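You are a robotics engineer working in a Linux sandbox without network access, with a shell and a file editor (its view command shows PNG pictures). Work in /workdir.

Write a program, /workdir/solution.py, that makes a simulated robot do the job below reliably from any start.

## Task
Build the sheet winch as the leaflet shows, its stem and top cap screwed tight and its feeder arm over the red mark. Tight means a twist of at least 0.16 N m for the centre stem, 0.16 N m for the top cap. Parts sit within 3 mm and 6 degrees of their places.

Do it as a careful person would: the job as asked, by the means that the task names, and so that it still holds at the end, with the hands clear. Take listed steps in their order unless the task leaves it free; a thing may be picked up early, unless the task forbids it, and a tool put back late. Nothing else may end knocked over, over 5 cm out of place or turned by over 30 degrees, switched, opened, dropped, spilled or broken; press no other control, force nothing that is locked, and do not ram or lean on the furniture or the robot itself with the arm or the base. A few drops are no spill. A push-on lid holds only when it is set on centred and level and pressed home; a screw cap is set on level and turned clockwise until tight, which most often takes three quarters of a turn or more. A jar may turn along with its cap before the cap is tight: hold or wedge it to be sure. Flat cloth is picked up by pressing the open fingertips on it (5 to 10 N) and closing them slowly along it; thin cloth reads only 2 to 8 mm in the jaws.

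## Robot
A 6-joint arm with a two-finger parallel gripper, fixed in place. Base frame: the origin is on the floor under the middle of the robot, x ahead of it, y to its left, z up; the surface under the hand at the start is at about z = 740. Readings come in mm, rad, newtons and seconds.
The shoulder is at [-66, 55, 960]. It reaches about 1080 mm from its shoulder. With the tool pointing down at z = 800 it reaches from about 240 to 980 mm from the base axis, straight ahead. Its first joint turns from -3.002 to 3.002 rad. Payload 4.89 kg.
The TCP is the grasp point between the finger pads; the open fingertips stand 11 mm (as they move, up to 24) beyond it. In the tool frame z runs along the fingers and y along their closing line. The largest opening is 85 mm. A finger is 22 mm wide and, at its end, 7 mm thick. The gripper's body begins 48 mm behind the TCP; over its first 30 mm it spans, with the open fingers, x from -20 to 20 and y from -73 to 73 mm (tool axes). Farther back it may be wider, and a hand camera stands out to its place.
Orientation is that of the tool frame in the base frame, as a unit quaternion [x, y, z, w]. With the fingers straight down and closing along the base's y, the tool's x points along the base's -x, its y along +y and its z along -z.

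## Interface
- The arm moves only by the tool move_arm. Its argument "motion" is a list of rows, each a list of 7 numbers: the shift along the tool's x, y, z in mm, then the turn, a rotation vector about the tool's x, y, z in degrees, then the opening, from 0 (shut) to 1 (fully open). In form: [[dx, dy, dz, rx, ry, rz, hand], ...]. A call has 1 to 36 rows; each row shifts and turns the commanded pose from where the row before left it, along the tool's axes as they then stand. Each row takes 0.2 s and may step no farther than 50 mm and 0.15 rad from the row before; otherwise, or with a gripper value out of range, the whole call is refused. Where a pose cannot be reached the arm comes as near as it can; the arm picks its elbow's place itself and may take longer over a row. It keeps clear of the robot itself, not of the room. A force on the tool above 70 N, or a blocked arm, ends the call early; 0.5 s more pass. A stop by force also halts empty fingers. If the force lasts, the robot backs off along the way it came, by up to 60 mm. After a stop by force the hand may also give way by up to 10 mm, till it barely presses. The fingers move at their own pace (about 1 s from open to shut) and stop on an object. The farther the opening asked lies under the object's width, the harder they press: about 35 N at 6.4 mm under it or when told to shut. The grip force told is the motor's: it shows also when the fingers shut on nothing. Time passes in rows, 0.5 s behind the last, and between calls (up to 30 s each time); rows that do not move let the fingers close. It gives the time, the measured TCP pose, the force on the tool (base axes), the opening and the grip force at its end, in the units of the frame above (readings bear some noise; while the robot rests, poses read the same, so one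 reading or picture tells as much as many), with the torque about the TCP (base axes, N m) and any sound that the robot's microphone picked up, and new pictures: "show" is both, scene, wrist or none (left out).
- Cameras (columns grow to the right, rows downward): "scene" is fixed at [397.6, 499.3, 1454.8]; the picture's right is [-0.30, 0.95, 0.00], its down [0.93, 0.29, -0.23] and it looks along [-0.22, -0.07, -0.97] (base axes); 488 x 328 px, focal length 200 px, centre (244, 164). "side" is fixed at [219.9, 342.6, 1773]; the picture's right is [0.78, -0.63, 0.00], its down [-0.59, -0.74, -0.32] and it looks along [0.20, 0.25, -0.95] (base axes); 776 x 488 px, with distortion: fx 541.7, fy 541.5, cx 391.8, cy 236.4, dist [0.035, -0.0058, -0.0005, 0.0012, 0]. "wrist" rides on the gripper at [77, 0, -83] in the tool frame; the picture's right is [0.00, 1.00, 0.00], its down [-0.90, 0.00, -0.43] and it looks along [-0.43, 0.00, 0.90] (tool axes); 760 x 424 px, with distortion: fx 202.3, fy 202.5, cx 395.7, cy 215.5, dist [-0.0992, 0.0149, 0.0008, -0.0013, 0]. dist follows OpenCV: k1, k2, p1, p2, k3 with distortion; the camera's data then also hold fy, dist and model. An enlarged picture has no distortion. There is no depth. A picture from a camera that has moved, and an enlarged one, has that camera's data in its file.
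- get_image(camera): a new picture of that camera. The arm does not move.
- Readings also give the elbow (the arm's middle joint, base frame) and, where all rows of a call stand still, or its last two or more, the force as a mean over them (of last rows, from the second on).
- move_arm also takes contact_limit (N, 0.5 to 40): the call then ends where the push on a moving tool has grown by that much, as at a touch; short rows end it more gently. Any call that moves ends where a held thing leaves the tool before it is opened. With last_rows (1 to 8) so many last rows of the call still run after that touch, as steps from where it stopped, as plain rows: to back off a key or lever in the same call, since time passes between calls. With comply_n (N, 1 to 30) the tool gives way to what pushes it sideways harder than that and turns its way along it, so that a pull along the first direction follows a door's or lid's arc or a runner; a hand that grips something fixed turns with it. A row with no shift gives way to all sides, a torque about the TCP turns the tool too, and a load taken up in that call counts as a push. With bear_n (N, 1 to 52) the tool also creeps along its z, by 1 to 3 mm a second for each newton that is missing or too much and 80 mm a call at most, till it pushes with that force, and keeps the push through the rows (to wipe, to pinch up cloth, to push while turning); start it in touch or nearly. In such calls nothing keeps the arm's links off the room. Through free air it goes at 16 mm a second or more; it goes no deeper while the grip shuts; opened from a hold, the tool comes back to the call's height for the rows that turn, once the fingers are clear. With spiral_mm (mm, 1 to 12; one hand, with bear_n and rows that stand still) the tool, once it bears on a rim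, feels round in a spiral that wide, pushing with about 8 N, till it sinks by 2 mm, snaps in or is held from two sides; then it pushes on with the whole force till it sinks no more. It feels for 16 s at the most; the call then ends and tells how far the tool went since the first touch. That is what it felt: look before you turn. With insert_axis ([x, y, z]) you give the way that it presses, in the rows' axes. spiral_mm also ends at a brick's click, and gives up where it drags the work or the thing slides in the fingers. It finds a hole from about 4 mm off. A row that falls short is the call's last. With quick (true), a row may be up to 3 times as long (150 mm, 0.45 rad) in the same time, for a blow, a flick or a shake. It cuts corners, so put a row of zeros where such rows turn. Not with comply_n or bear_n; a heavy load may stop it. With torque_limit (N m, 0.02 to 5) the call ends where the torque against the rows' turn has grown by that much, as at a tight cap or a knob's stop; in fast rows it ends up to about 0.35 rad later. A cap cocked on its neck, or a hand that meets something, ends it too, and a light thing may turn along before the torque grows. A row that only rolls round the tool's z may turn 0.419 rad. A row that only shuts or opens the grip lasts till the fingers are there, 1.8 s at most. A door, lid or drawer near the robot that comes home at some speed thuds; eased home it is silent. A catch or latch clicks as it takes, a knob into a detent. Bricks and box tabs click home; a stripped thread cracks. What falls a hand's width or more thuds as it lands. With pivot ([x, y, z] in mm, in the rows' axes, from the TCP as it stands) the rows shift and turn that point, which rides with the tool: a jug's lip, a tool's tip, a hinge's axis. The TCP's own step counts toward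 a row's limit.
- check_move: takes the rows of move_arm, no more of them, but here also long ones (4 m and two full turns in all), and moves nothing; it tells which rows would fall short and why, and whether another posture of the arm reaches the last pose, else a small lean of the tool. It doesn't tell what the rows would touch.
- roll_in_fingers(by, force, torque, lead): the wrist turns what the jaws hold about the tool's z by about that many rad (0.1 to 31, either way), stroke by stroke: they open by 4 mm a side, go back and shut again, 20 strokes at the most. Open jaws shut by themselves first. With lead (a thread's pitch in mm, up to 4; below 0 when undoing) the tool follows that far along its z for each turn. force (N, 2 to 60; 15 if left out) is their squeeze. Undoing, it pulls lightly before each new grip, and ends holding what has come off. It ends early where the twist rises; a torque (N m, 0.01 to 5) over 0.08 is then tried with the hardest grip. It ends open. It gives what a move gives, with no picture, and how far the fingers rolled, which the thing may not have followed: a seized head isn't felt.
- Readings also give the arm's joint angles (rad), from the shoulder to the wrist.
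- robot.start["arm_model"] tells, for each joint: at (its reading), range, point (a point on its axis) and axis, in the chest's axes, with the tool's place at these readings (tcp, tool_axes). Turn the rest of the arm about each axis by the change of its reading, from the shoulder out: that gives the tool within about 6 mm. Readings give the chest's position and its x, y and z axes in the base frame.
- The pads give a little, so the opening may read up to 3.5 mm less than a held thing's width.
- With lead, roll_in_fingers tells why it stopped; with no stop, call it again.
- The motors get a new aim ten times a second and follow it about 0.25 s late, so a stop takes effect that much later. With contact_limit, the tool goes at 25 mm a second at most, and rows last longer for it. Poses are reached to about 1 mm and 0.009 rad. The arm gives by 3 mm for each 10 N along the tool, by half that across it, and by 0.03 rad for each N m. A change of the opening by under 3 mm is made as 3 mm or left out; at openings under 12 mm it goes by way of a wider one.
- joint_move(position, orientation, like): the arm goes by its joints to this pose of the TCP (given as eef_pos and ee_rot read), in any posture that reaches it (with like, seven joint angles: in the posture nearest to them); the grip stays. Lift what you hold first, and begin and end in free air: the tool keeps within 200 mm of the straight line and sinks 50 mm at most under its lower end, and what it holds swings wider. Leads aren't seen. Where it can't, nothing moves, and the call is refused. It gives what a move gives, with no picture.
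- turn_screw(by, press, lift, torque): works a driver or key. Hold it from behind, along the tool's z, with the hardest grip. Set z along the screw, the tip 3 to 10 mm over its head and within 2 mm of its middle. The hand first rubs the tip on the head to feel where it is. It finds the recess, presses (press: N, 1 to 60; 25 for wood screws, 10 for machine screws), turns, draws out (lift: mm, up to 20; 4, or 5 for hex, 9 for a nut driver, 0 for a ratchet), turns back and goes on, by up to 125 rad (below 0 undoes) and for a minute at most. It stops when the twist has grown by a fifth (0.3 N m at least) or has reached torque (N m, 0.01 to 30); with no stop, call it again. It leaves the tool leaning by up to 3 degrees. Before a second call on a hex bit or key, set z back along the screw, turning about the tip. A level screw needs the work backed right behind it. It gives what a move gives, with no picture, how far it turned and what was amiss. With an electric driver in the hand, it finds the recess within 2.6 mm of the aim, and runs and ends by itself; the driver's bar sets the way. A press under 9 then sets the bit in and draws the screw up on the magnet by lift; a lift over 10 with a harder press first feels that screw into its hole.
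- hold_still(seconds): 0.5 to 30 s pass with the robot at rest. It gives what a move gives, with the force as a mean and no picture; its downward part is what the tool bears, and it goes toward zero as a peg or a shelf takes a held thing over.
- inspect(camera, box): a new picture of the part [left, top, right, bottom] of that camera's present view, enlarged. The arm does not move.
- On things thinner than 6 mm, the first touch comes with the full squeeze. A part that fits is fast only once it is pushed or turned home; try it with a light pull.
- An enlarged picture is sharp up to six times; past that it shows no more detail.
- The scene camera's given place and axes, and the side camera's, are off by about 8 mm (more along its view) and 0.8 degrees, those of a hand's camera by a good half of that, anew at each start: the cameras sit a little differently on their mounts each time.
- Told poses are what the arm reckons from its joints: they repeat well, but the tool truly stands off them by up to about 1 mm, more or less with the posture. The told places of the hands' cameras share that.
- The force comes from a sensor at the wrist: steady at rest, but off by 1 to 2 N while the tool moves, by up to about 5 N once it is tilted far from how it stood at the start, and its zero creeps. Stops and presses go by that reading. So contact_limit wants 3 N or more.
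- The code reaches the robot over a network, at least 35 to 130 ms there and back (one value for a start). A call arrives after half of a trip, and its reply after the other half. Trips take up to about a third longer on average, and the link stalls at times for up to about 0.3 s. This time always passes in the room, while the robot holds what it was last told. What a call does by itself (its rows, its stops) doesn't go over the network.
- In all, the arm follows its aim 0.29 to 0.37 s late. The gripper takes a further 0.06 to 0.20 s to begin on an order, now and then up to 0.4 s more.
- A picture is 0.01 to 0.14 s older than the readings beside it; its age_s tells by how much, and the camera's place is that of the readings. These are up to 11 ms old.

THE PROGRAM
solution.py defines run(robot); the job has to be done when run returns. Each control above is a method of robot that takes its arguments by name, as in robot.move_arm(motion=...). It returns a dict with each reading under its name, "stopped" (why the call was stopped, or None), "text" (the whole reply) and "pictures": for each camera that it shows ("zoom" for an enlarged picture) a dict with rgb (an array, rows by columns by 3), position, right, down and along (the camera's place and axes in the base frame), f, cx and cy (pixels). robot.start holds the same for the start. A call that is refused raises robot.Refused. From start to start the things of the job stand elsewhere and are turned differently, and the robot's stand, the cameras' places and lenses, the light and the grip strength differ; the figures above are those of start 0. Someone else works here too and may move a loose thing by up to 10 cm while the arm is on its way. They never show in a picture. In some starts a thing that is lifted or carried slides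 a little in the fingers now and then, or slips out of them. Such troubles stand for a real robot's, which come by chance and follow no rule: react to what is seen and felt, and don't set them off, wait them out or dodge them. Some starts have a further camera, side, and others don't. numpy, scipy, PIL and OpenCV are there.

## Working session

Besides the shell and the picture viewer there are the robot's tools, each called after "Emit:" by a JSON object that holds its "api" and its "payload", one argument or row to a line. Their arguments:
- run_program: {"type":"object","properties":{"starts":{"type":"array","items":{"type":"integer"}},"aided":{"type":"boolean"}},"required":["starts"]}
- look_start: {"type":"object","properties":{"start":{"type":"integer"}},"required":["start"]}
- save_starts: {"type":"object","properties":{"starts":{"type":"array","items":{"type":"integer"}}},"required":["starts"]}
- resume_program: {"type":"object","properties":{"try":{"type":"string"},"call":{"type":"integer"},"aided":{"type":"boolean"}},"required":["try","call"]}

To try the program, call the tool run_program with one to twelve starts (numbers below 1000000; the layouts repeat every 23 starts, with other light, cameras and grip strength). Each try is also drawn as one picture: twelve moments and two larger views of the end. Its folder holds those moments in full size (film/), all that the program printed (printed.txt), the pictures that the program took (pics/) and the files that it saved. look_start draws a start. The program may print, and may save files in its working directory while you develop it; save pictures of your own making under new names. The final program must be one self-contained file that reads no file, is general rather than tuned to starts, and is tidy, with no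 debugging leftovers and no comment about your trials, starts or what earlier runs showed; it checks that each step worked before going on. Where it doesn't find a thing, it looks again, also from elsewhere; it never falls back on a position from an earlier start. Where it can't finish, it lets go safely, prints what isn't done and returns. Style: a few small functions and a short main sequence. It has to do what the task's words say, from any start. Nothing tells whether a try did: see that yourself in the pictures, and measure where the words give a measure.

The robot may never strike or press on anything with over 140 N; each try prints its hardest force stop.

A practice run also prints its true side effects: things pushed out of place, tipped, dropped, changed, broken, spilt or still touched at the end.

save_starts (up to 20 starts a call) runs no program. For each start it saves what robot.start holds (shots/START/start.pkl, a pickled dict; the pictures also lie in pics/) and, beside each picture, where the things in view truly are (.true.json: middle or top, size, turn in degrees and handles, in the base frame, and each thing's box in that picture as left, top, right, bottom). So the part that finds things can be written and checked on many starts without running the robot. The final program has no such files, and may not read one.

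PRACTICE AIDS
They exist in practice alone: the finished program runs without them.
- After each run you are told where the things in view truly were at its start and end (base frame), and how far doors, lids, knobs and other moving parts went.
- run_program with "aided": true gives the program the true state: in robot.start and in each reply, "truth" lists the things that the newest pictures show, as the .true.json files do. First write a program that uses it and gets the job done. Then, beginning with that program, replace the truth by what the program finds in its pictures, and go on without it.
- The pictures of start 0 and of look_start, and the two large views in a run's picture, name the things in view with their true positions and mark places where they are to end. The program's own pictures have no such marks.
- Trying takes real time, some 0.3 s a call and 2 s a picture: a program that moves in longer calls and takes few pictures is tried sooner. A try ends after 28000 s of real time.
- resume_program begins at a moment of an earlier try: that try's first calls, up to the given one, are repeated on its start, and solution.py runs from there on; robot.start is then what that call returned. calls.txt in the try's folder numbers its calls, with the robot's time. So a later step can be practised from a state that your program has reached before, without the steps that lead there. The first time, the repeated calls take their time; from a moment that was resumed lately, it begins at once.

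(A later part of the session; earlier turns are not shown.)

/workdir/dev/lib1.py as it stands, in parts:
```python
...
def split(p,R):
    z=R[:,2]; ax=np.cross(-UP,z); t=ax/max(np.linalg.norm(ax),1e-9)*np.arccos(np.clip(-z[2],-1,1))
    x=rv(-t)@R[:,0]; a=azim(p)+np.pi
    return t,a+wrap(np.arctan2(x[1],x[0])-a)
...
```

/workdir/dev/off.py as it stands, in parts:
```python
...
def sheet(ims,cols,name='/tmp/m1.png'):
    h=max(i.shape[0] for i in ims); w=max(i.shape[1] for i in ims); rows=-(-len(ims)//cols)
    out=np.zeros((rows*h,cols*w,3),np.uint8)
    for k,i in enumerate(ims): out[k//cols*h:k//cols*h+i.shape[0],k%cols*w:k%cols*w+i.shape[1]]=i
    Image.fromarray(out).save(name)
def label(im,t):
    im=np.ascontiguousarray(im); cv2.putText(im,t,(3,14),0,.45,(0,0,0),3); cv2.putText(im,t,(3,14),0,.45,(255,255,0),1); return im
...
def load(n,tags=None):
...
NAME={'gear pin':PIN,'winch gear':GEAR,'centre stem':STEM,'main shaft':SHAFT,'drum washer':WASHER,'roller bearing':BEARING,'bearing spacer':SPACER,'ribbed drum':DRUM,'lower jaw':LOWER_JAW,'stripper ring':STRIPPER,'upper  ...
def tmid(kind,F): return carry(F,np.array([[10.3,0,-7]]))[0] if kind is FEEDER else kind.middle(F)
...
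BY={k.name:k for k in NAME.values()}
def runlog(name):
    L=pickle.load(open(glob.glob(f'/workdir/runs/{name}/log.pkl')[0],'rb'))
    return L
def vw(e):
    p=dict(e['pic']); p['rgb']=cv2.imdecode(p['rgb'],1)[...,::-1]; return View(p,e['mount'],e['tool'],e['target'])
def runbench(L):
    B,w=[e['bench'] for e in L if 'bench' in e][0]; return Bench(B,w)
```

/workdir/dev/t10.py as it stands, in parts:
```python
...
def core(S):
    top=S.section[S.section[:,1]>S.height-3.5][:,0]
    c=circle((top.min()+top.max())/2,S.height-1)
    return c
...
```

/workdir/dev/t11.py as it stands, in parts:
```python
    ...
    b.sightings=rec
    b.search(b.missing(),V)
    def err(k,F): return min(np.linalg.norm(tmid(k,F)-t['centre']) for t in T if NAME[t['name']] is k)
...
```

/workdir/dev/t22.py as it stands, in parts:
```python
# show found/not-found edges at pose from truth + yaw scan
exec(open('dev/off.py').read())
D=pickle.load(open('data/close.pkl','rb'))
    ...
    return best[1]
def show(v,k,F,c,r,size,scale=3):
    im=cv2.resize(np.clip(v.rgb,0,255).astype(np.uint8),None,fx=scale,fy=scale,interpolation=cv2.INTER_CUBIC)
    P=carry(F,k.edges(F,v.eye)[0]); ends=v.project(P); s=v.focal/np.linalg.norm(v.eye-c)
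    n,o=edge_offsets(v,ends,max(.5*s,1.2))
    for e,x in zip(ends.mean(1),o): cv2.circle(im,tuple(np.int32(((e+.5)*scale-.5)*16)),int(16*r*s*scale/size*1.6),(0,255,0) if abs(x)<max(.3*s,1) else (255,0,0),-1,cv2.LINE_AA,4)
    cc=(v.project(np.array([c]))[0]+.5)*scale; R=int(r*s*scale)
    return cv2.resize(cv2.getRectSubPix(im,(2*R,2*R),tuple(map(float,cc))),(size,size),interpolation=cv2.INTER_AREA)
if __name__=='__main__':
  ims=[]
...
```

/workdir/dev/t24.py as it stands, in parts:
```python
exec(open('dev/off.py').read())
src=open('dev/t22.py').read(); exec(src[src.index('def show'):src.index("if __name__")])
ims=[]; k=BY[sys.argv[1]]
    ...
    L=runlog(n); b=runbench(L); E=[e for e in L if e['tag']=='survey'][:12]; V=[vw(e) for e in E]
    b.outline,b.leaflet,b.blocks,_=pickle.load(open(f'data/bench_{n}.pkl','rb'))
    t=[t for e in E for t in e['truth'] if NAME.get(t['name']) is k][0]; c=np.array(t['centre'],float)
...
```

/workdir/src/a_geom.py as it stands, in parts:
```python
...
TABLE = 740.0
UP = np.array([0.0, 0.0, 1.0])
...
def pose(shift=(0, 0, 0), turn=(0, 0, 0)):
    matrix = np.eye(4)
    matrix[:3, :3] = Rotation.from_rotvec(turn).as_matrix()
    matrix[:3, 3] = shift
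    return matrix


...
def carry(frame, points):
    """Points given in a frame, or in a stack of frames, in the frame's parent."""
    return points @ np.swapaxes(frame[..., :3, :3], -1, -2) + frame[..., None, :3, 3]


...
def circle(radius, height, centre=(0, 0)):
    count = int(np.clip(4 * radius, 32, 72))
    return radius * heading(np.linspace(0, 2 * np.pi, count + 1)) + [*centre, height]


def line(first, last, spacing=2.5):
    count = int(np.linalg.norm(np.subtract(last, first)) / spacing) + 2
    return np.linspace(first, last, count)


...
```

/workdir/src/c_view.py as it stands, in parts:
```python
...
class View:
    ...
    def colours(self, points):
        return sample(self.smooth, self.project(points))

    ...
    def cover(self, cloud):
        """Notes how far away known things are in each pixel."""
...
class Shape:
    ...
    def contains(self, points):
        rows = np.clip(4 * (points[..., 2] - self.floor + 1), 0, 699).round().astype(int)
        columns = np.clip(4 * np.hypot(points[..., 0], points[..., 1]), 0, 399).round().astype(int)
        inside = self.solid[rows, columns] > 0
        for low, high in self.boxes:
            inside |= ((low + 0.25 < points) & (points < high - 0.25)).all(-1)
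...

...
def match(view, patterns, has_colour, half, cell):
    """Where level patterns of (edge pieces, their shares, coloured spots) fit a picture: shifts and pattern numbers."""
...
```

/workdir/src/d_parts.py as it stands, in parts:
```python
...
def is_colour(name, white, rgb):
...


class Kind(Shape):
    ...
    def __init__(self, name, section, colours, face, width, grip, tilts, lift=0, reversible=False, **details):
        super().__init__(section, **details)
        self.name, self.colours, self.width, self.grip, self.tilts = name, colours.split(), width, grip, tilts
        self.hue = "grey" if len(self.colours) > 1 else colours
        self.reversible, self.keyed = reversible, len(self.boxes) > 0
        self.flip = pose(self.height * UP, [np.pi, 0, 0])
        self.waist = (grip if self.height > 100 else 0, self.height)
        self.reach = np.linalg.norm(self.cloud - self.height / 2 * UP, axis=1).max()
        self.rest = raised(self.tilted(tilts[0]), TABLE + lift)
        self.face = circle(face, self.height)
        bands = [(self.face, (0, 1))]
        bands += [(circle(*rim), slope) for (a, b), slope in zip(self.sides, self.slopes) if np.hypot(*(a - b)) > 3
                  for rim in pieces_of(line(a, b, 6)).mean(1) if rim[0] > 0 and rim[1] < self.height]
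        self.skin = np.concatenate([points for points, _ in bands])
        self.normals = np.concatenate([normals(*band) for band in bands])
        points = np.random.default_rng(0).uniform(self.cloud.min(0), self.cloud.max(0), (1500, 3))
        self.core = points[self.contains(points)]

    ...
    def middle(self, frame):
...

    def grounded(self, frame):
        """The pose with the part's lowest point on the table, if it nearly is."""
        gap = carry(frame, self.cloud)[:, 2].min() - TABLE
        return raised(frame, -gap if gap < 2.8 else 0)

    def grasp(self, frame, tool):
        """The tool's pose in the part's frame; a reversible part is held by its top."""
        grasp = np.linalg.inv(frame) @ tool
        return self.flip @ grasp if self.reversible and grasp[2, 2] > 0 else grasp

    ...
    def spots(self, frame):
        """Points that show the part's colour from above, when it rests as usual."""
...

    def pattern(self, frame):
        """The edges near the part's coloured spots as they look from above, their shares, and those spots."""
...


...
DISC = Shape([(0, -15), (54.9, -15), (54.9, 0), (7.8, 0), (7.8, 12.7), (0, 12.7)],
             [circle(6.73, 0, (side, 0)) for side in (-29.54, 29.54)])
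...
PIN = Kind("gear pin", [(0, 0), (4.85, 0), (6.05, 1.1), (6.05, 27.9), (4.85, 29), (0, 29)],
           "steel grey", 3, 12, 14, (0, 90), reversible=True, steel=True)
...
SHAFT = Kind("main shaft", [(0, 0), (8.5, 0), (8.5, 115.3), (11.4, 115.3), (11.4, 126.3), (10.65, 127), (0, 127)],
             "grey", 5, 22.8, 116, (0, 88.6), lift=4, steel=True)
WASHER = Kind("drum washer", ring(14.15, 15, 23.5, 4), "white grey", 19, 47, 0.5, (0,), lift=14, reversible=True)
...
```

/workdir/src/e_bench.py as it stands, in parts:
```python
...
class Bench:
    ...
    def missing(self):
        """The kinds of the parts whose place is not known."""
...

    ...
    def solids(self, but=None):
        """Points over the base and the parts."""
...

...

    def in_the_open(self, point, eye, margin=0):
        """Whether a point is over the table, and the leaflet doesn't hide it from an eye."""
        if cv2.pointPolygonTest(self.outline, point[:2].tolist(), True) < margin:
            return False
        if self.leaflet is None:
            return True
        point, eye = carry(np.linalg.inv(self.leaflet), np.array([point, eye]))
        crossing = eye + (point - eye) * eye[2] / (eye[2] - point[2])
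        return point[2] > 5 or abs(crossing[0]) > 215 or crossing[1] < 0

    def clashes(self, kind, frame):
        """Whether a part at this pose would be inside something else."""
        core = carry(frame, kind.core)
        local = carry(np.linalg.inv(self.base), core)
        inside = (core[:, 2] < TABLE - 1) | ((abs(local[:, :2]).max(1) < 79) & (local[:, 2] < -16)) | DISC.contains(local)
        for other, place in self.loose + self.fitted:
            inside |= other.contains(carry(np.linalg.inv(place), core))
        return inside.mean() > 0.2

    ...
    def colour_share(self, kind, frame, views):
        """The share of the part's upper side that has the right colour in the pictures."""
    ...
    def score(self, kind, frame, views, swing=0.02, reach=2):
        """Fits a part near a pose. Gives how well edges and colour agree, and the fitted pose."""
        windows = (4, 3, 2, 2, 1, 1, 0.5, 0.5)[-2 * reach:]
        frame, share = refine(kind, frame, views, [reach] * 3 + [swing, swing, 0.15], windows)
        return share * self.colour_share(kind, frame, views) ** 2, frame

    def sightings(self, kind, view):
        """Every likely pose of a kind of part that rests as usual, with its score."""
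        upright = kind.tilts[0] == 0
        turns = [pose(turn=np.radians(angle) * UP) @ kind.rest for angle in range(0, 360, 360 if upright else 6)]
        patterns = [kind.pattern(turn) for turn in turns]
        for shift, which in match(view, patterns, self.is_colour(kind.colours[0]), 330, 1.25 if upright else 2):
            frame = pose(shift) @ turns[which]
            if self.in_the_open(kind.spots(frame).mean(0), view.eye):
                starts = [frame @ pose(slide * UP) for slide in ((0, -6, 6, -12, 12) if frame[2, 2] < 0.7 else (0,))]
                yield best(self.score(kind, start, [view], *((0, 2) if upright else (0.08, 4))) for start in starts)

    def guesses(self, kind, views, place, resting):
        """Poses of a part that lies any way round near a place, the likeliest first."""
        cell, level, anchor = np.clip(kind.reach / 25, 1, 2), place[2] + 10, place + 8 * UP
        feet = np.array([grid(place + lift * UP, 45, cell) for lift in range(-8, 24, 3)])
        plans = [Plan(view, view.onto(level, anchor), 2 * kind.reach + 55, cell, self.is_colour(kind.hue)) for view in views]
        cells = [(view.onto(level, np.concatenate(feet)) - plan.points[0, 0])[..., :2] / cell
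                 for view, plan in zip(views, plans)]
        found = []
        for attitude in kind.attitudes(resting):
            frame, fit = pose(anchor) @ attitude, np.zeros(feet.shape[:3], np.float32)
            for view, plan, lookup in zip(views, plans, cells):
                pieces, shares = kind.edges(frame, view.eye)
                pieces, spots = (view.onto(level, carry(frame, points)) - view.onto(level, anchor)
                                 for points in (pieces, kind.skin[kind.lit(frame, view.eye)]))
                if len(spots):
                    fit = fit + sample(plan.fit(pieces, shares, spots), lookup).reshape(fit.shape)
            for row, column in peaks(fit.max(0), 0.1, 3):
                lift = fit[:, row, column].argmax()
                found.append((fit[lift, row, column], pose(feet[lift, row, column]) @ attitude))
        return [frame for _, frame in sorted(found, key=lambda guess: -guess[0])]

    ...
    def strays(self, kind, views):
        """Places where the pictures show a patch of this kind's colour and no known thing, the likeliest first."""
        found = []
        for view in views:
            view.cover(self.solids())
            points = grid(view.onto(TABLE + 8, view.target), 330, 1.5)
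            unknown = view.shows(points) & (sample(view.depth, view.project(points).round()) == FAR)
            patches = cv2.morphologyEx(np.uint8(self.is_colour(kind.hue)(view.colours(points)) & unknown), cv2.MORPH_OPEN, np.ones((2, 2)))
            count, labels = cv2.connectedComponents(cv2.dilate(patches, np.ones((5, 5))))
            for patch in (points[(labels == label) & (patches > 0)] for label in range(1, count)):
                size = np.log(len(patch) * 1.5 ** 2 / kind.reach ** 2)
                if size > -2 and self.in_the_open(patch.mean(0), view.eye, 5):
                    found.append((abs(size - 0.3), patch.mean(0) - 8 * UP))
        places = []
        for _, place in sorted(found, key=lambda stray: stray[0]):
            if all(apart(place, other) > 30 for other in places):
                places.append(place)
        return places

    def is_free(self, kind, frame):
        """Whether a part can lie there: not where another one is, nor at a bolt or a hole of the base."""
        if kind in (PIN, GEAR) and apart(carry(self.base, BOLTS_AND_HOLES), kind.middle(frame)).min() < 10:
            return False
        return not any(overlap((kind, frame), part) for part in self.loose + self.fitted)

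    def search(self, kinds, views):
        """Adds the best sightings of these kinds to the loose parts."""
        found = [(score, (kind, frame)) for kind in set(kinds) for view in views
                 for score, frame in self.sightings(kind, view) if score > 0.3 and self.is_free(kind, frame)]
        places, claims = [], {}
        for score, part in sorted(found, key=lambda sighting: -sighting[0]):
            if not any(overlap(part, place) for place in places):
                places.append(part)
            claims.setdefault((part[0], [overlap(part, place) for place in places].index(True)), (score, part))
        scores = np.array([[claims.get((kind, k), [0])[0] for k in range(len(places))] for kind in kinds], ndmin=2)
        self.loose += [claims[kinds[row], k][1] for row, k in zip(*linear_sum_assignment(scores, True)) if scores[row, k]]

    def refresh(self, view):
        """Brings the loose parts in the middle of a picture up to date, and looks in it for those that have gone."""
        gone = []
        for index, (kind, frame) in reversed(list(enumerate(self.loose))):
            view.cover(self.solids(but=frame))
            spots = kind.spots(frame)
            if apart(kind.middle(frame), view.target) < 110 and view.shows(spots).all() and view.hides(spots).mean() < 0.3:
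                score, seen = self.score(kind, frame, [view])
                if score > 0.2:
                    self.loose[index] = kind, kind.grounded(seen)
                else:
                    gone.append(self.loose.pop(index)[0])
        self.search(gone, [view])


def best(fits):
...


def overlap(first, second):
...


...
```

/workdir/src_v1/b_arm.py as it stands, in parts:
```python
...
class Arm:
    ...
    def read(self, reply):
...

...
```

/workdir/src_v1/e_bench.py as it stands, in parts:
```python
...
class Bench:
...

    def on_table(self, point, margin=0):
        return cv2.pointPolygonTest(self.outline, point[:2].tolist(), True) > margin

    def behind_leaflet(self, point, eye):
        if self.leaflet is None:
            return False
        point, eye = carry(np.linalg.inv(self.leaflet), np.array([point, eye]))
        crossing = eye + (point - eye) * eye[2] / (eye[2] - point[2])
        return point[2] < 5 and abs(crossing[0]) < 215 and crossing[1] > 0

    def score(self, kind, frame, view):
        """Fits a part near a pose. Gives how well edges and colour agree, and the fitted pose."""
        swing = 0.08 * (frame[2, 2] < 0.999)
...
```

View /tmp/m2.png

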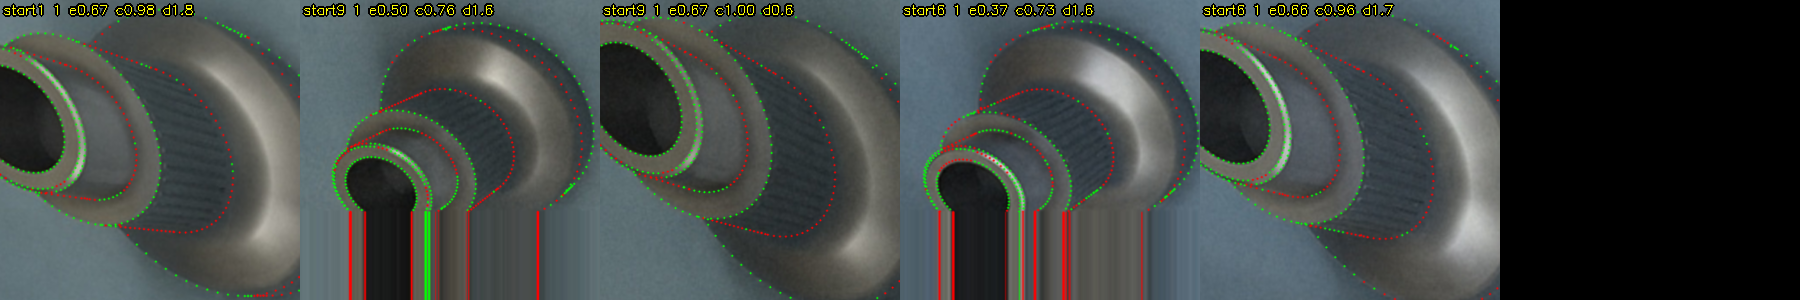

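View /tmp/m1.png

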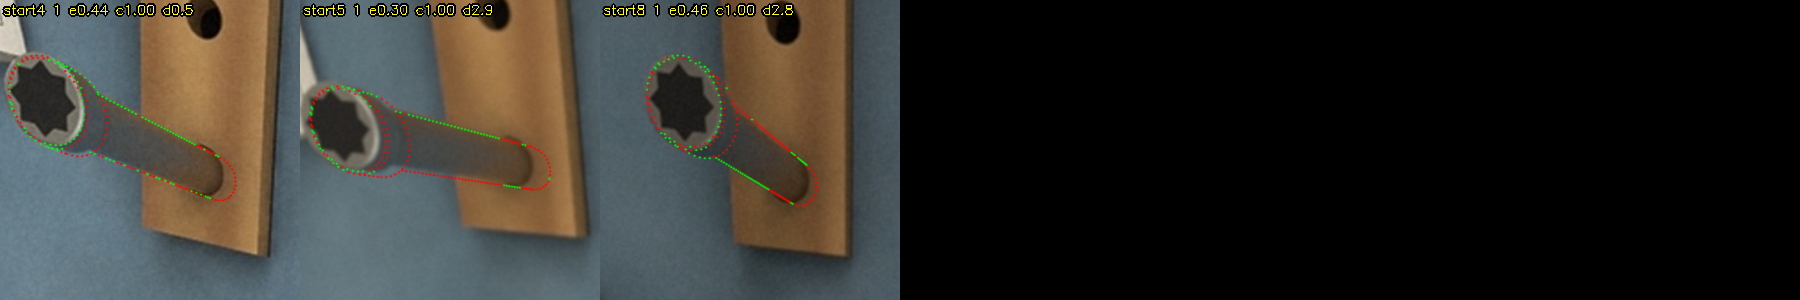

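```bash
cd /workdir && python - <<'EOF'
s=open('src/e_bench.py').read()
s=s.replace("windows = (4, 3, 2, 2, 1, 1, 0.5, 0.5)[-2 * reach:]","windows = [window for window in (4, 3, 2, 2, 1, 1, 0.5, 0.5) if window <= reach]")
s=s.replace("*((0, 2) if upright else (0.08, 4))","*((0.01, 3) if upright else (0.08, 4))")
open('src/e_bench.py','w').write(s)
EOF
cat > dev/p11.sh <<'EOF'
export OMP_NUM_THREADS=1; (python dev/t11.py 013_start0 014_start1 014_start2 014_start3 014_start4 014_start5 > /tmp/a.txt 2>&1 &  python dev/t11.py 014_start6 014_start7 014_start8 014_start9 014_start10 014_start11 > /tmp/b.txt 2>&1; wait); cat /tmp/a.txt /tmp/b.txt | cut -c1-${1:-260}
EOF
sh dev/p11.sh 200
```

```text
013_start0 16 missing [] time 1.0 31.1 maxerr (3.7, 'red spacer')
   weakest [('top cap', 0.65), ('gear pin', 0.66), ('feeder arm', 0.66)]
   false [('feeder arm', 0.66, [-135.0, -53.0]), ('feeder arm', 0.66, [-135.0, -53.0]), ('gear pin', 0.61, [-70.0, 65.0]), ('gear pin', 0.58, [65.0, 65.0]), ('gear pin', 0.57, [68.0, -60.0])]
014_start1 16 missing [] time 0.7 29.7 maxerr (4.9, 'bearing')
   weakest [('top cap', 0.6), ('drum', 0.64), ('main shaft', 0.64)]
   false [('feeder arm', 0.65, [-134.0, -65.0]), ('drum washer', 0.65, [56.0, -127.0]), ('feeder arm', 0.63, [-134.0, -64.0]), ('gear pin', 0.61, [69.0, -61.0]), ('gear pin', 0.6, [66.0, 65.0])]
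014_start2 16 missing [] time 0.8 35.1 maxerr (3.8, 'top cap')
   weakest [('top cap', 0.66), ('bearing', 0.68), ('feeder arm', 0.71)]
   false [('drum washer', 0.89, [407.0, 14.0]), ('drum washer', 0.87, [407.0, 14.0]), ('feeder arm', 0.68, [405.0, 14.0]), ('feeder arm', 0.67, [405.0, 14.0]), ('feeder arm', 0.67, [-149.0, -54.0])]
014_start3 16 missing [] time 0.7 32.0 maxerr (5.7, 'feeder arm')
   weakest [('top cap', 0.65), ('gear pin', 0.67), ('gear', 0.75)]
   false [('drum washer', 0.81, [-65.0, -45.0]), ('drum washer', 0.78, [-65.0, -45.0]), ('main shaft', 0.72, [-73.0, -26.0]), ('main shaft', 0.72, [-73.0, -26.0]), ('feeder arm', 0.64, [-176.0, -62.0]
014_start4 16 missing [] time 1.0 32.7 maxerr (428.9, 'main shaft')
   weakest [('main shaft', 0.44), ('bearing', 0.6), ('gear pin', 0.67)]
   false [('drum washer', 0.74, [171.0, -63.0]), ('drum washer', 0.74, [171.0, -63.0]), ('feeder arm', 0.66, [-206.0, -37.0]), ('feeder arm', 0.64, [-209.0, -36.0]), ('feeder arm', 0.62, [-208.0, -36.
014_start5 16 missing [] time 0.8 30.9 maxerr (4.3, 'main shaft')
   weakest [('main shaft', 0.45), ('stripper ring', 0.54), ('top cap', 0.65)]
   false [('gear pin', 0.6, [369.0, 116.0]), ('feeder arm', 0.6, [-123.0, 20.0]), ('feeder arm', 0.57, [-123.0, 20.0]), ('gear pin', 0.55, [369.0, 115.0]), ('top cap', 0.54, [304.0, 15.0])]
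014_start6 16 missing [] time 0.8 33.9 maxerr (6.0, 'centre stem')
   weakest [('main shaft', 0.62), ('drum', 0.63), ('feeder arm', 0.63)]
   false [('feeder arm', 0.64, [-91.0, -124.0]), ('gear pin', 0.58, [69.0, -59.0]), ('gear pin', 0.57, [66.0, 67.0]), ('drum washer', 0.56, [96.0, -138.0]), ('gear pin', 0.54, [-57.0, -61.0])]
014_start7 16 missing [] time 0.7 30.5 maxerr (3.9, 'red spacer')
   weakest [('main shaft', 0.47), ('gear pin', 0.58), ('stripper ring', 0.59)]
   false [('gear pin', 0.62, [68.0, -60.0]), ('feeder arm', 0.61, [-174.0, -85.0]), ('feeder arm', 0.61, [-174.0, -84.0]), ('feeder arm', 0.59, [-171.0, -85.0]), ('gear pin', 0.59, [-56.0, 65.0])]
014_start8 16 missing [] time 0.8 30.8 maxerr (107.2, 'gear pin')
   weakest [('gear pin', 0.39), ('main shaft', 0.49), ('bearing', 0.61)]
   false [('feeder arm', 0.66, [-164.0, -49.0]), ('feeder arm', 0.62, [-163.0, -47.0]), ('gear pin', 0.57, [65.0, 65.0]), ('feeder arm', 0.54, [-25.0, 160.0]), ('gear pin', 0.53, [-68.0, -61.0])]
014_start9 16 missing [] time 0.8 28.5 maxerr (188.0, 'gear pin')
   weakest [('main shaft', 0.5), ('stripper ring', 0.54), ('gear pin', 0.55)]
   false [('drum washer', 0.96, [64.0, 46.0]), ('drum washer', 0.96, [65.0, 46.0]), ('main shaft', 0.76, [73.0, 39.0]), ('main shaft', 0.76, [73.0, 39.0]), ('feeder arm', 0.62, [-152.0, -56.0])]
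014_start10 16 missing [] time 0.8 32.6 maxerr (2.4, 'main shaft')
   weakest [('main shaft', 0.56), ('top cap', 0.61), ('feeder arm', 0.71)]
   false [('drum washer', 0.7, [233.0, -85.0]), ('drum washer', 0.7, [233.0, -86.0]), ('feeder arm', 0.64, [-183.0, -30.0]), ('feeder arm', 0.64, [-183.0, -30.0]), ('feeder arm', 0.6, [-180.0, -30.0])
014_start11 16 missing [] time 0.7 31.0 maxerr (5.4, 'upper jaw')
   weakest [('main shaft', 0.64), ('gear pin', 0.65), ('top cap', 0.65)]
   false [('drum washer', 0.67, [168.0, -140.0]), ('feeder arm', 0.64, [-137.0, -74.0]), ('gear pin', 0.64, [65.0, 65.0]), ('gear pin', 0.63, [352.0, 113.0]), ('gear pin', 0.6, [70.0, 64.0])]
```

```bash
cd /workdir && cat > dev/t25.py <<'EOF'
exec(open('dev/off.py').read())
src=open('dev/t22.py').read(); exec(src[src.index('def show'):src.index("if __name__")])
ims=[]
for n in sys.argv[2:]:
    L=runlog(n); b=runbench(L); E=[e for e in L if e['tag']=='survey'][:12]; V=[vw(e) for e in E]
    b.outline,b.leaflet,b.blocks,_=pickle.load(open(f'data/bench_{n}.pkl','rb'))
    T=list({(t['name'],tuple(t['centre'])):t for e in E for t in e['truth'] if t['name'] in NAME}.values())
    for k in [BY[x] for x in sys.argv[1].split(',')]:
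      R=[]
      for v in V:
        for s,F in b.sightings(k,v):
            e=min(np.linalg.norm(tmid(k,F)-t['centre']) for t in T if NAME[t['name']] is k)
            if s>.36 and b.is_free(k,F): R.append((s,label(show(v,k,F,k.spots(F).mean(0),k.radius+14,190),f"{n[9:]} {k.name[-5:]} {s:.2f} {'ok' if e<6 else 'BAD'}")))
      ims+=[r[1] for r in sorted(R,key=lambda r:-r[0])[:10]]
sheet(ims,10)
EOF
python dev/t25.py "gear pin,main shaft" 014_start{4,8,9}
```

```text
(no output)
```

View /tmp/m1.png

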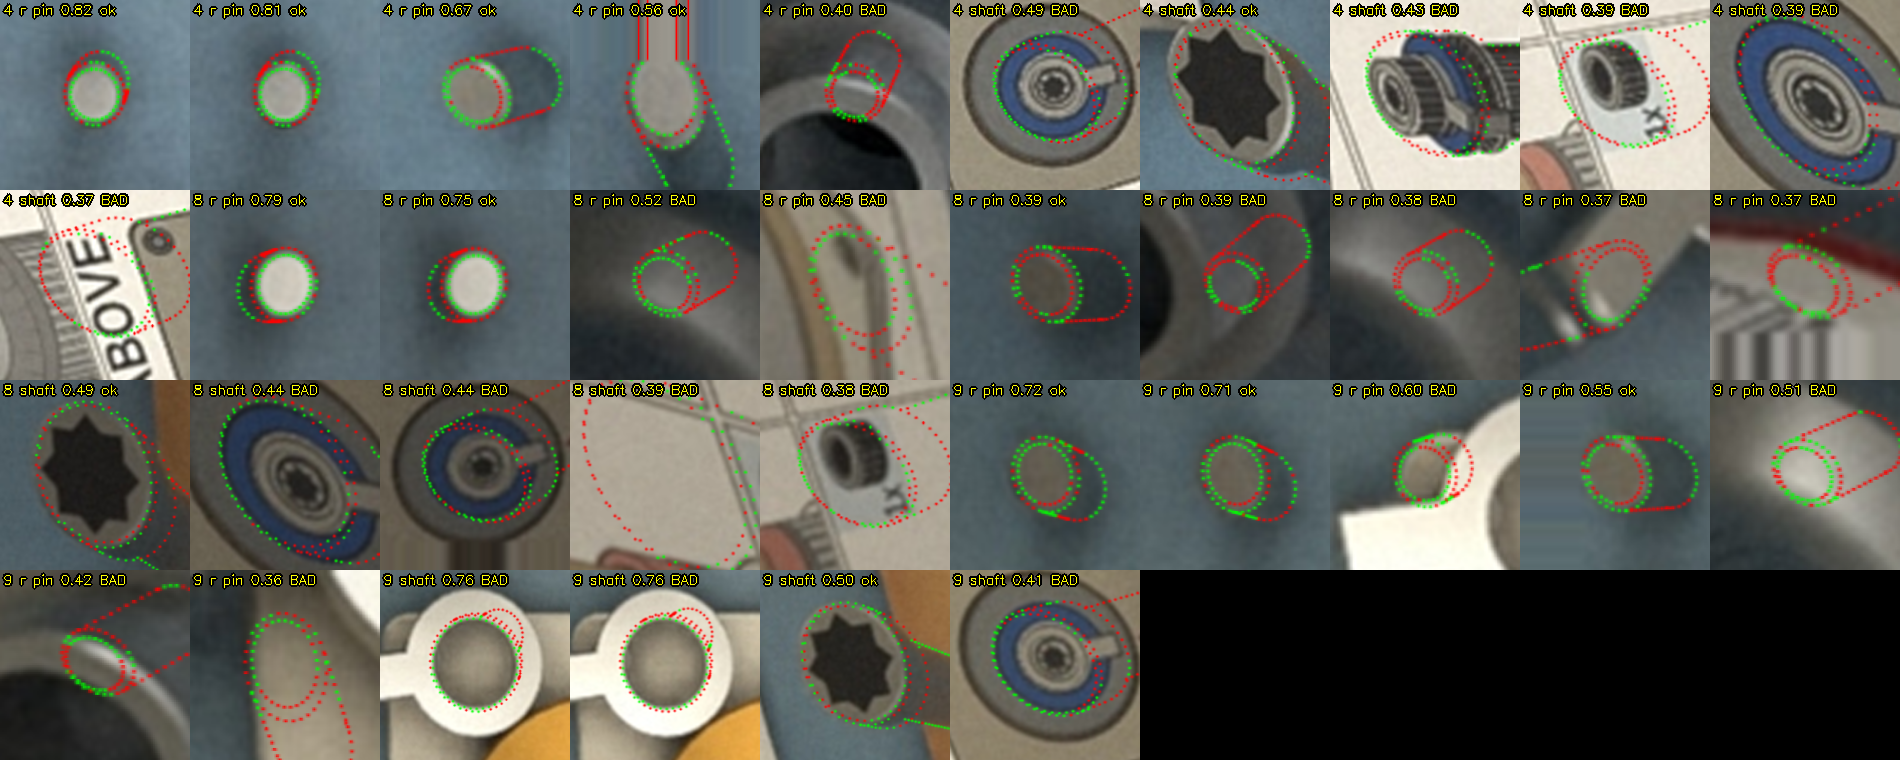

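```bash
cd /workdir && python - <<'EOF'
s=open('src/e_bench.py').read()
a=s.index('    def in_the_open'); b=s.index('    def clashes')
s=s[:a]+'''    def on_table(self, point, margin=0):
        return cv2.pointPolygonTest(self.outline, point[:2].tolist(), True) > margin

    def on_leaflet(self, point, eye):
        """Whether an eye that looks toward the point has the leaflet before it."""
        if self.leaflet is None:
            return False
        point, eye = carry(np.linalg.inv(self.leaflet), np.array([point, eye]))
        crossing = eye + (point - eye) * eye[2] / (eye[2] - point[2])
        return point[2] < eye[2] and abs(crossing[0]) < 215 and crossing[1] > 0

'''+s[b:]
a=s.index('    def sightings'); b=s.index('    def guesses')
s=s[:a]+'''    def sightings(self, kind, view):
        """Every likely pose of a kind of part that rests as usual, with its score."""
        upright = kind.tilts[0] == 0
        turns = [pose(turn=np.radians(angle) * UP) @ kind.rest for angle in range(0, 360, 360 if upright else 6)]
        patterns = [kind.pattern(turn) for turn in turns]
        for shift, which in match(view, patterns, self.is_colour(kind.colours[0]), 330, 1.25 if upright else 2):
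            frame = pose(shift) @ turns[which]
            starts = [frame @ pose(slide * UP) for slide in ((0, -6, 6, -12, 12) if frame[2, 2] < 0.7 else (0,))]
            score, frame = best(self.score(kind, start, [view], 0.01 if upright else 0.08, 4 - upright) for start in starts)
            if self.on_table(kind.middle(frame)) and not self.clashes(kind, frame):
                yield score * (0.7 if self.on_leaflet(kind.spots(frame).mean(0), view.eye) else 1), frame

'''+s[b:]
a=s.index('    def is_free'); b=s.index('        places, claims')
s=s[:a]+'''    def search(self, kinds, views):
        """Adds the best sightings of these kinds to the loose parts, each at a place of its own."""
        for view in views:
            view.cover(self.solids())
        found = [(score, (kind, frame)) for kind in set(kinds) for view in views for score, frame in self.sightings(kind, view)
                 if score > 0.3 and not any(overlap((kind, frame), part) for part in self.loose + self.fitted)]
'''+s[b:]
s=s.replace("self.in_the_open(patch.mean(0), view.eye, 5)","self.on_table(patch.mean(0), 5) and not self.on_leaflet(patch.mean(0), view.eye)")
s=s.replace('''        inside = (core[:, 2] < TABLE - 1) | ((abs(local[:, :2]).max(1) < 79) & (local[:, 2] < -16)) | DISC.contains(local)
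''','''        inside = (local[:, 2] < np.where(abs(local[:, :2]).max(1) < 79, -16, -25)) | DISC.contains(local)
        if self.leaflet is not None:
            x, _, z = carry(np.linalg.inv(self.leaflet), core).T
            inside |= (abs(x) < 205) & (z < -5)
''').replace("inside.mean() > 0.2","inside.mean() > 0.15")
open('src/e_bench.py','w').write(s)
s=open('src/d_parts.py').read()
import re
s=re.sub(r'BOLTS_AND_HOLES = .*\n','',s)
s=s.replace('"grey", 5, 22.8','"black grey", 5, 22.8')
open('src/d_parts.py','w').write(s)
s=open('dev/t11.py').read()
s=s.replace("b.search(b.missing(),V)","b.search([k for k in b.missing() if k is not PIN],V); allf[:]=allf; b.search(b.missing(),V)")
open('dev/t11.py','w').write(s)
EOF
sh dev/p11.sh 230
```

```text
013_start0 16 missing [] time 0.8 31.4 maxerr (3.7, 'red spacer')
   weakest [('top cap', 0.65), ('gear pin', 0.66), ('feeder arm', 0.66)]
   false [('feeder arm', 0.66, [-135.0, -53.0]), ('feeder arm', 0.66, [-135.0, -53.0]), ('gear pin', 0.53, [67.0, -62.0]), ('drum washer', 0.5, [79.0, -173.0]), ('gear pin', 0.44, [187.0, -204.0])]
014_start1 16 missing [] time 0.7 33.6 maxerr (4.9, 'bearing')
   weakest [('top cap', 0.6), ('drum', 0.64), ('main shaft', 0.64)]
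   false [('feeder arm', 0.65, [-134.0, -65.0]), ('drum washer', 0.65, [56.0, -127.0]), ('feeder arm', 0.63, [-134.0, -64.0]), ('top cap', 0.44, [26.0, 136.0]), ('gear pin', 0.44, [-239.0, 355.0])]
014_start2 16 missing [] time 0.8 32.1 maxerr (3.8, 'top cap')
   weakest [('main shaft', 0.56), ('top cap', 0.66), ('bearing', 0.68)]
   false [('drum washer', 0.89, [407.0, 14.0]), ('drum washer', 0.87, [407.0, 14.0]), ('feeder arm', 0.68, [405.0, 14.0]), ('feeder arm', 0.67, [405.0, 14.0]), ('feeder arm', 0.67, [-149.0, -54.0])]
014_start3 16 missing [] time 0.7 33.2 maxerr (6.0, 'feeder arm')
   weakest [('top cap', 0.65), ('gear pin', 0.67), ('gear', 0.75)]
   false [('feeder arm', 0.82, [-66.0, -45.0]), ('drum washer', 0.81, [-65.0, -45.0]), ('drum washer', 0.79, [-65.0, -44.0]), ('feeder arm', 0.64, [-176.0, -62.0]), ('feeder arm', 0.62, [-174.0, -60.0])]
014_start4 16 missing [] time 0.7 32.2 maxerr (4.2, 'feeder arm')
   weakest [('main shaft', 0.44), ('bearing', 0.6), ('gear pin', 0.67)]
   false [('drum washer', 0.74, [171.0, -63.0]), ('drum washer', 0.74, [171.0, -63.0]), ('feeder arm', 0.66, [-206.0, -37.0]), ('feeder arm', 0.64, [-209.0, -36.0]), ('feeder arm', 0.62, [-208.0, -36.0])]
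014_start5 16 missing [] time 0.7 34.1 maxerr (3.2, 'main shaft')
   weakest [('main shaft', 0.44), ('stripper ring', 0.54), ('top cap', 0.65)]
   false [('feeder arm', 0.6, [-123.0, 20.0]), ('feeder arm', 0.57, [-123.0, 20.0]), ('top cap', 0.54, [304.0, 15.0]), ('top cap', 0.53, [303.0, 15.0]), ('gear pin', 0.46, [-629.0, 361.0])]
014_start6 16 missing [] time 0.8 33.4 maxerr (6.0, 'centre stem')
   weakest [('main shaft', 0.62), ('drum', 0.63), ('feeder arm', 0.63)]
   false [('feeder arm', 0.64, [-91.0, -124.0]), ('drum washer', 0.56, [96.0, -138.0]), ('gear pin', 0.49, [-648.0, 428.0]), ('gear pin', 0.45, [-631.0, 362.0]), ('gear pin', 0.41, [-640.0, 378.0])]
014_start7 16 missing [] time 0.8 31.8 maxerr (3.9, 'red spacer')
   weakest [('main shaft', 0.47), ('gear pin', 0.58), ('stripper ring', 0.59)]
   false [('feeder arm', 0.61, [-174.0, -85.0]), ('feeder arm', 0.61, [-174.0, -84.0]), ('feeder arm', 0.59, [-171.0, -85.0]), ('feeder arm', 0.51, [104.0, 129.0]), ('drum washer', 0.44, [165.0, -145.0])]
014_start8 16 missing [] time 0.8 33.4 maxerr (4.1, 'main shaft')
   weakest [('gear pin', 0.39), ('main shaft', 0.45), ('bearing', 0.61)]
   false [('feeder arm', 0.66, [-164.0, -49.0]), ('feeder arm', 0.62, [-163.0, -47.0]), ('feeder arm', 0.54, [-25.0, 160.0]), ('feeder arm', 0.5, [-160.0, -48.0]), ('feeder arm', 0.4, [-20.0, 159.0])]
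014_start9 16 missing [] time 0.7 28.1 maxerr (4.1, 'main shaft')
   weakest [('main shaft', 0.5), ('stripper ring', 0.54), ('gear pin', 0.55)]
   false [('drum washer', 0.96, [64.0, 46.0]), ('drum washer', 0.96, [65.0, 46.0]), ('feeder arm', 0.62, [-152.0, -56.0]), ('feeder arm', 0.59, [-152.0, -55.0]), ('drum washer', 0.56, [130.0, -133.0])]
014_start10 16 missing [] time 0.8 33.4 maxerr (2.4, 'main shaft')
   weakest [('main shaft', 0.56), ('top cap', 0.61), ('feeder arm', 0.71)]
   false [('drum washer', 0.7, [233.0, -85.0]), ('drum washer', 0.7, [233.0, -86.0]), ('feeder arm', 0.64, [-183.0, -30.0]), ('feeder arm', 0.64, [-183.0, -30.0]), ('feeder arm', 0.6, [-180.0, -30.0])]
014_start11 16 missing ['upper jaw'] time 0.9 33.1 maxerr (5.4, 'centre stem')
   weakest [('main shaft', 0.64), ('gear pin', 0.65), ('top cap', 0.65)]
   false [('drum washer', 0.67, [168.0, -140.0]), ('feeder arm', 0.64, [-137.0, -74.0]), ('feeder arm', 0.59, [-136.0, -73.0]), ('drum washer', 0.51, [170.0, -141.0]), ('top cap', 0.45, [-235.0, -123.0])]
```

```bash
cd /workdir && python - <<'EOF'
s=open('src/e_bench.py').read()
s=s.replace("return share * self.colour_share(kind, frame, views) ** 2, frame","return share * self.colour_share(kind, frame, views) ** 2, kind.grounded(frame, views[0].eye)")
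s=s.replace("self.loose[index] = kind, kind.grounded(seen)","self.loose[index] = kind, seen")
open('src/e_bench.py','w').write(s)
s=open('src/d_parts.py').read()
a=s.index('    def grounded'); b=s.index('    def grasp')
s=s[:a]+'''    def grounded(self, frame, eye):
        """The pose moved along the line of sight till the part is on the table, if it nearly is."""
        gap, sight = carry(frame, self.cloud)[:, 2].min() - TABLE, eye - self.middle(frame)
        return pose(-gap * sight / sight[2]) @ frame if -8 < gap < 2.8 else frame

'''+s[b:]
s=s.replace('''        self.face = circle(face, self.height)
''','''        self.face = np.concatenate([circle(face, self.height)] + [
            line([low[0], 0, high[2]], [high[0] - 3, 0, high[2]], 0.4) for low, high in self.boxes[:1]])
''')
open('src/d_parts.py','w').write(s)
EOF
sh dev/p11.sh 230
```

```text
013_start0 16 missing [] time 0.8 31.2 maxerr (2.5, 'main shaft')
   weakest [('feeder arm', 0.58), ('top cap', 0.65), ('gear pin', 0.66)]
   false [('drum washer', 0.5, [79.0, -173.0]), ('gear pin', 0.44, [187.0, -204.0]), ('gear pin', 0.41, [-646.0, 388.0]), ('gear pin', 0.4, [-632.0, 367.0]), ('top cap', 0.39, [196.0, -198.0])]
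014_start1 16 missing [] time 0.7 32.3 maxerr (5.2, 'main shaft')
   weakest [('top cap', 0.6), ('drum', 0.64), ('main shaft', 0.64)]
   false [('drum washer', 0.65, [56.0, -127.0]), ('top cap', 0.44, [26.0, 136.0]), ('gear pin', 0.44, [-239.0, 356.0]), ('gear', 0.41, [-378.0, 161.0]), ('top cap', 0.41, [26.0, 136.0])]
014_start2 16 missing [] time 0.7 34.3 maxerr (3.8, 'top cap')
   weakest [('main shaft', 0.56), ('top cap', 0.66), ('bearing', 0.68)]
   false [('drum washer', 0.89, [407.0, 14.0]), ('drum washer', 0.87, [407.0, 14.0]), ('drum washer', 0.5, [235.0, -165.0]), ('drum washer', 0.41, [408.0, 13.0]), ('gear', 0.39, [-411.0, -54.0])]
014_start3 16 missing [] time 0.8 31.8 maxerr (1.3, 'feeder arm')
   weakest [('top cap', 0.65), ('gear pin', 0.67), ('gear', 0.75)]
   false [('drum washer', 0.81, [-65.0, -45.0]), ('drum washer', 0.79, [-65.0, -44.0]), ('gear pin', 0.44, [-630.0, 361.0]), ('gear pin', 0.42, [-622.0, 381.0]), ('top cap', 0.39, [-65.0, -44.0])]
014_start4 16 missing [] time 0.7 31.9 maxerr (2.2, 'feeder arm')
   weakest [('main shaft', 0.44), ('bearing', 0.6), ('gear pin', 0.67)]
   false [('drum washer', 0.74, [171.0, -63.0]), ('drum washer', 0.74, [171.0, -63.0]), ('drum washer', 0.46, [172.0, -64.0]), ('gear', 0.44, [-373.0, 39.0]), ('drum washer', 0.43, [172.0, -64.0])]
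014_start5 16 missing [] time 0.7 33.0 maxerr (3.2, 'main shaft')
   weakest [('main shaft', 0.44), ('stripper ring', 0.54), ('top cap', 0.65)]
   false [('top cap', 0.54, [304.0, 15.0]), ('top cap', 0.53, [303.0, 15.0]), ('gear pin', 0.46, [-629.0, 360.0]), ('top cap', 0.44, [-122.0, 20.0]), ('top cap', 0.42, [-122.0, 20.0])]
014_start6 16 missing [] time 0.7 33.4 maxerr (4.5, 'main shaft')
   weakest [('main shaft', 0.62), ('drum', 0.63), ('feeder arm', 0.63)]
   false [('drum washer', 0.56, [96.0, -138.0]), ('gear pin', 0.49, [-648.0, 428.0]), ('gear pin', 0.45, [-630.0, 361.0]), ('gear pin', 0.41, [-640.0, 379.0]), ('gear', 0.39, [-422.0, -64.0])]
014_start7 16 missing [] time 0.9 31.7 maxerr (3.8, 'bearing')
   weakest [('main shaft', 0.47), ('gear pin', 0.58), ('stripper ring', 0.59)]
   false [('drum washer', 0.44, [165.0, -145.0]), ('gear pin', 0.4, [156.0, -142.0]), ('top cap', 0.36, [-171.0, -82.0]), ('bearing', 0.36, [335.0, 234.0]), ('top cap', 0.36, [168.0, -142.0])]
014_start8 16 missing [] time 0.7 31.3 maxerr (4.1, 'main shaft')
   weakest [('gear pin', 0.39), ('main shaft', 0.45), ('bearing', 0.61)]
   false [('top cap', 0.39, [359.0, -179.0]), ('gear pin', 0.37, [-621.0, 359.0]), ('top cap', 0.36, [-163.0, -46.0]), ('gear pin', 0.36, [-201.0, 378.0]), ('gear pin', 0.34, [-624.0, 392.0])]
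014_start9 16 missing [] time 0.7 27.7 maxerr (4.1, 'main shaft')
   weakest [('main shaft', 0.5), ('stripper ring', 0.54), ('gear pin', 0.55)]
   false [('drum washer', 0.96, [64.0, 46.0]), ('drum washer', 0.96, [65.0, 46.0]), ('drum washer', 0.56, [130.0, -133.0]), ('top cap', 0.41, [-152.0, -55.0]), ('centre stem', 0.38, [-314.0, 9.0])]
014_start10 16 missing [] time 0.7 31.5 maxerr (2.4, 'main shaft')
   weakest [('main shaft', 0.56), ('top cap', 0.61), ('feeder arm', 0.7)]
   false [('drum washer', 0.7, [233.0, -85.0]), ('drum washer', 0.7, [233.0, -86.0]), ('drum washer', 0.56, [118.0, 144.0]), ('gear pin', 0.44, [111.0, 222.0]), ('gear', 0.43, [-226.0, -138.0])]
014_start11 16 missing [] time 0.7 33.6 maxerr (4.2, 'main shaft')
   weakest [('main shaft', 0.64), ('gear pin', 0.65), ('top cap', 0.65)]
   false [('drum washer', 0.67, [168.0, -140.0]), ('drum washer', 0.51, [170.0, -141.0]), ('top cap', 0.45, [-235.0, -123.0]), ('gear pin', 0.44, [-171.0, 412.0]), ('drum washer', 0.43, [363.0, -148.0])]
```

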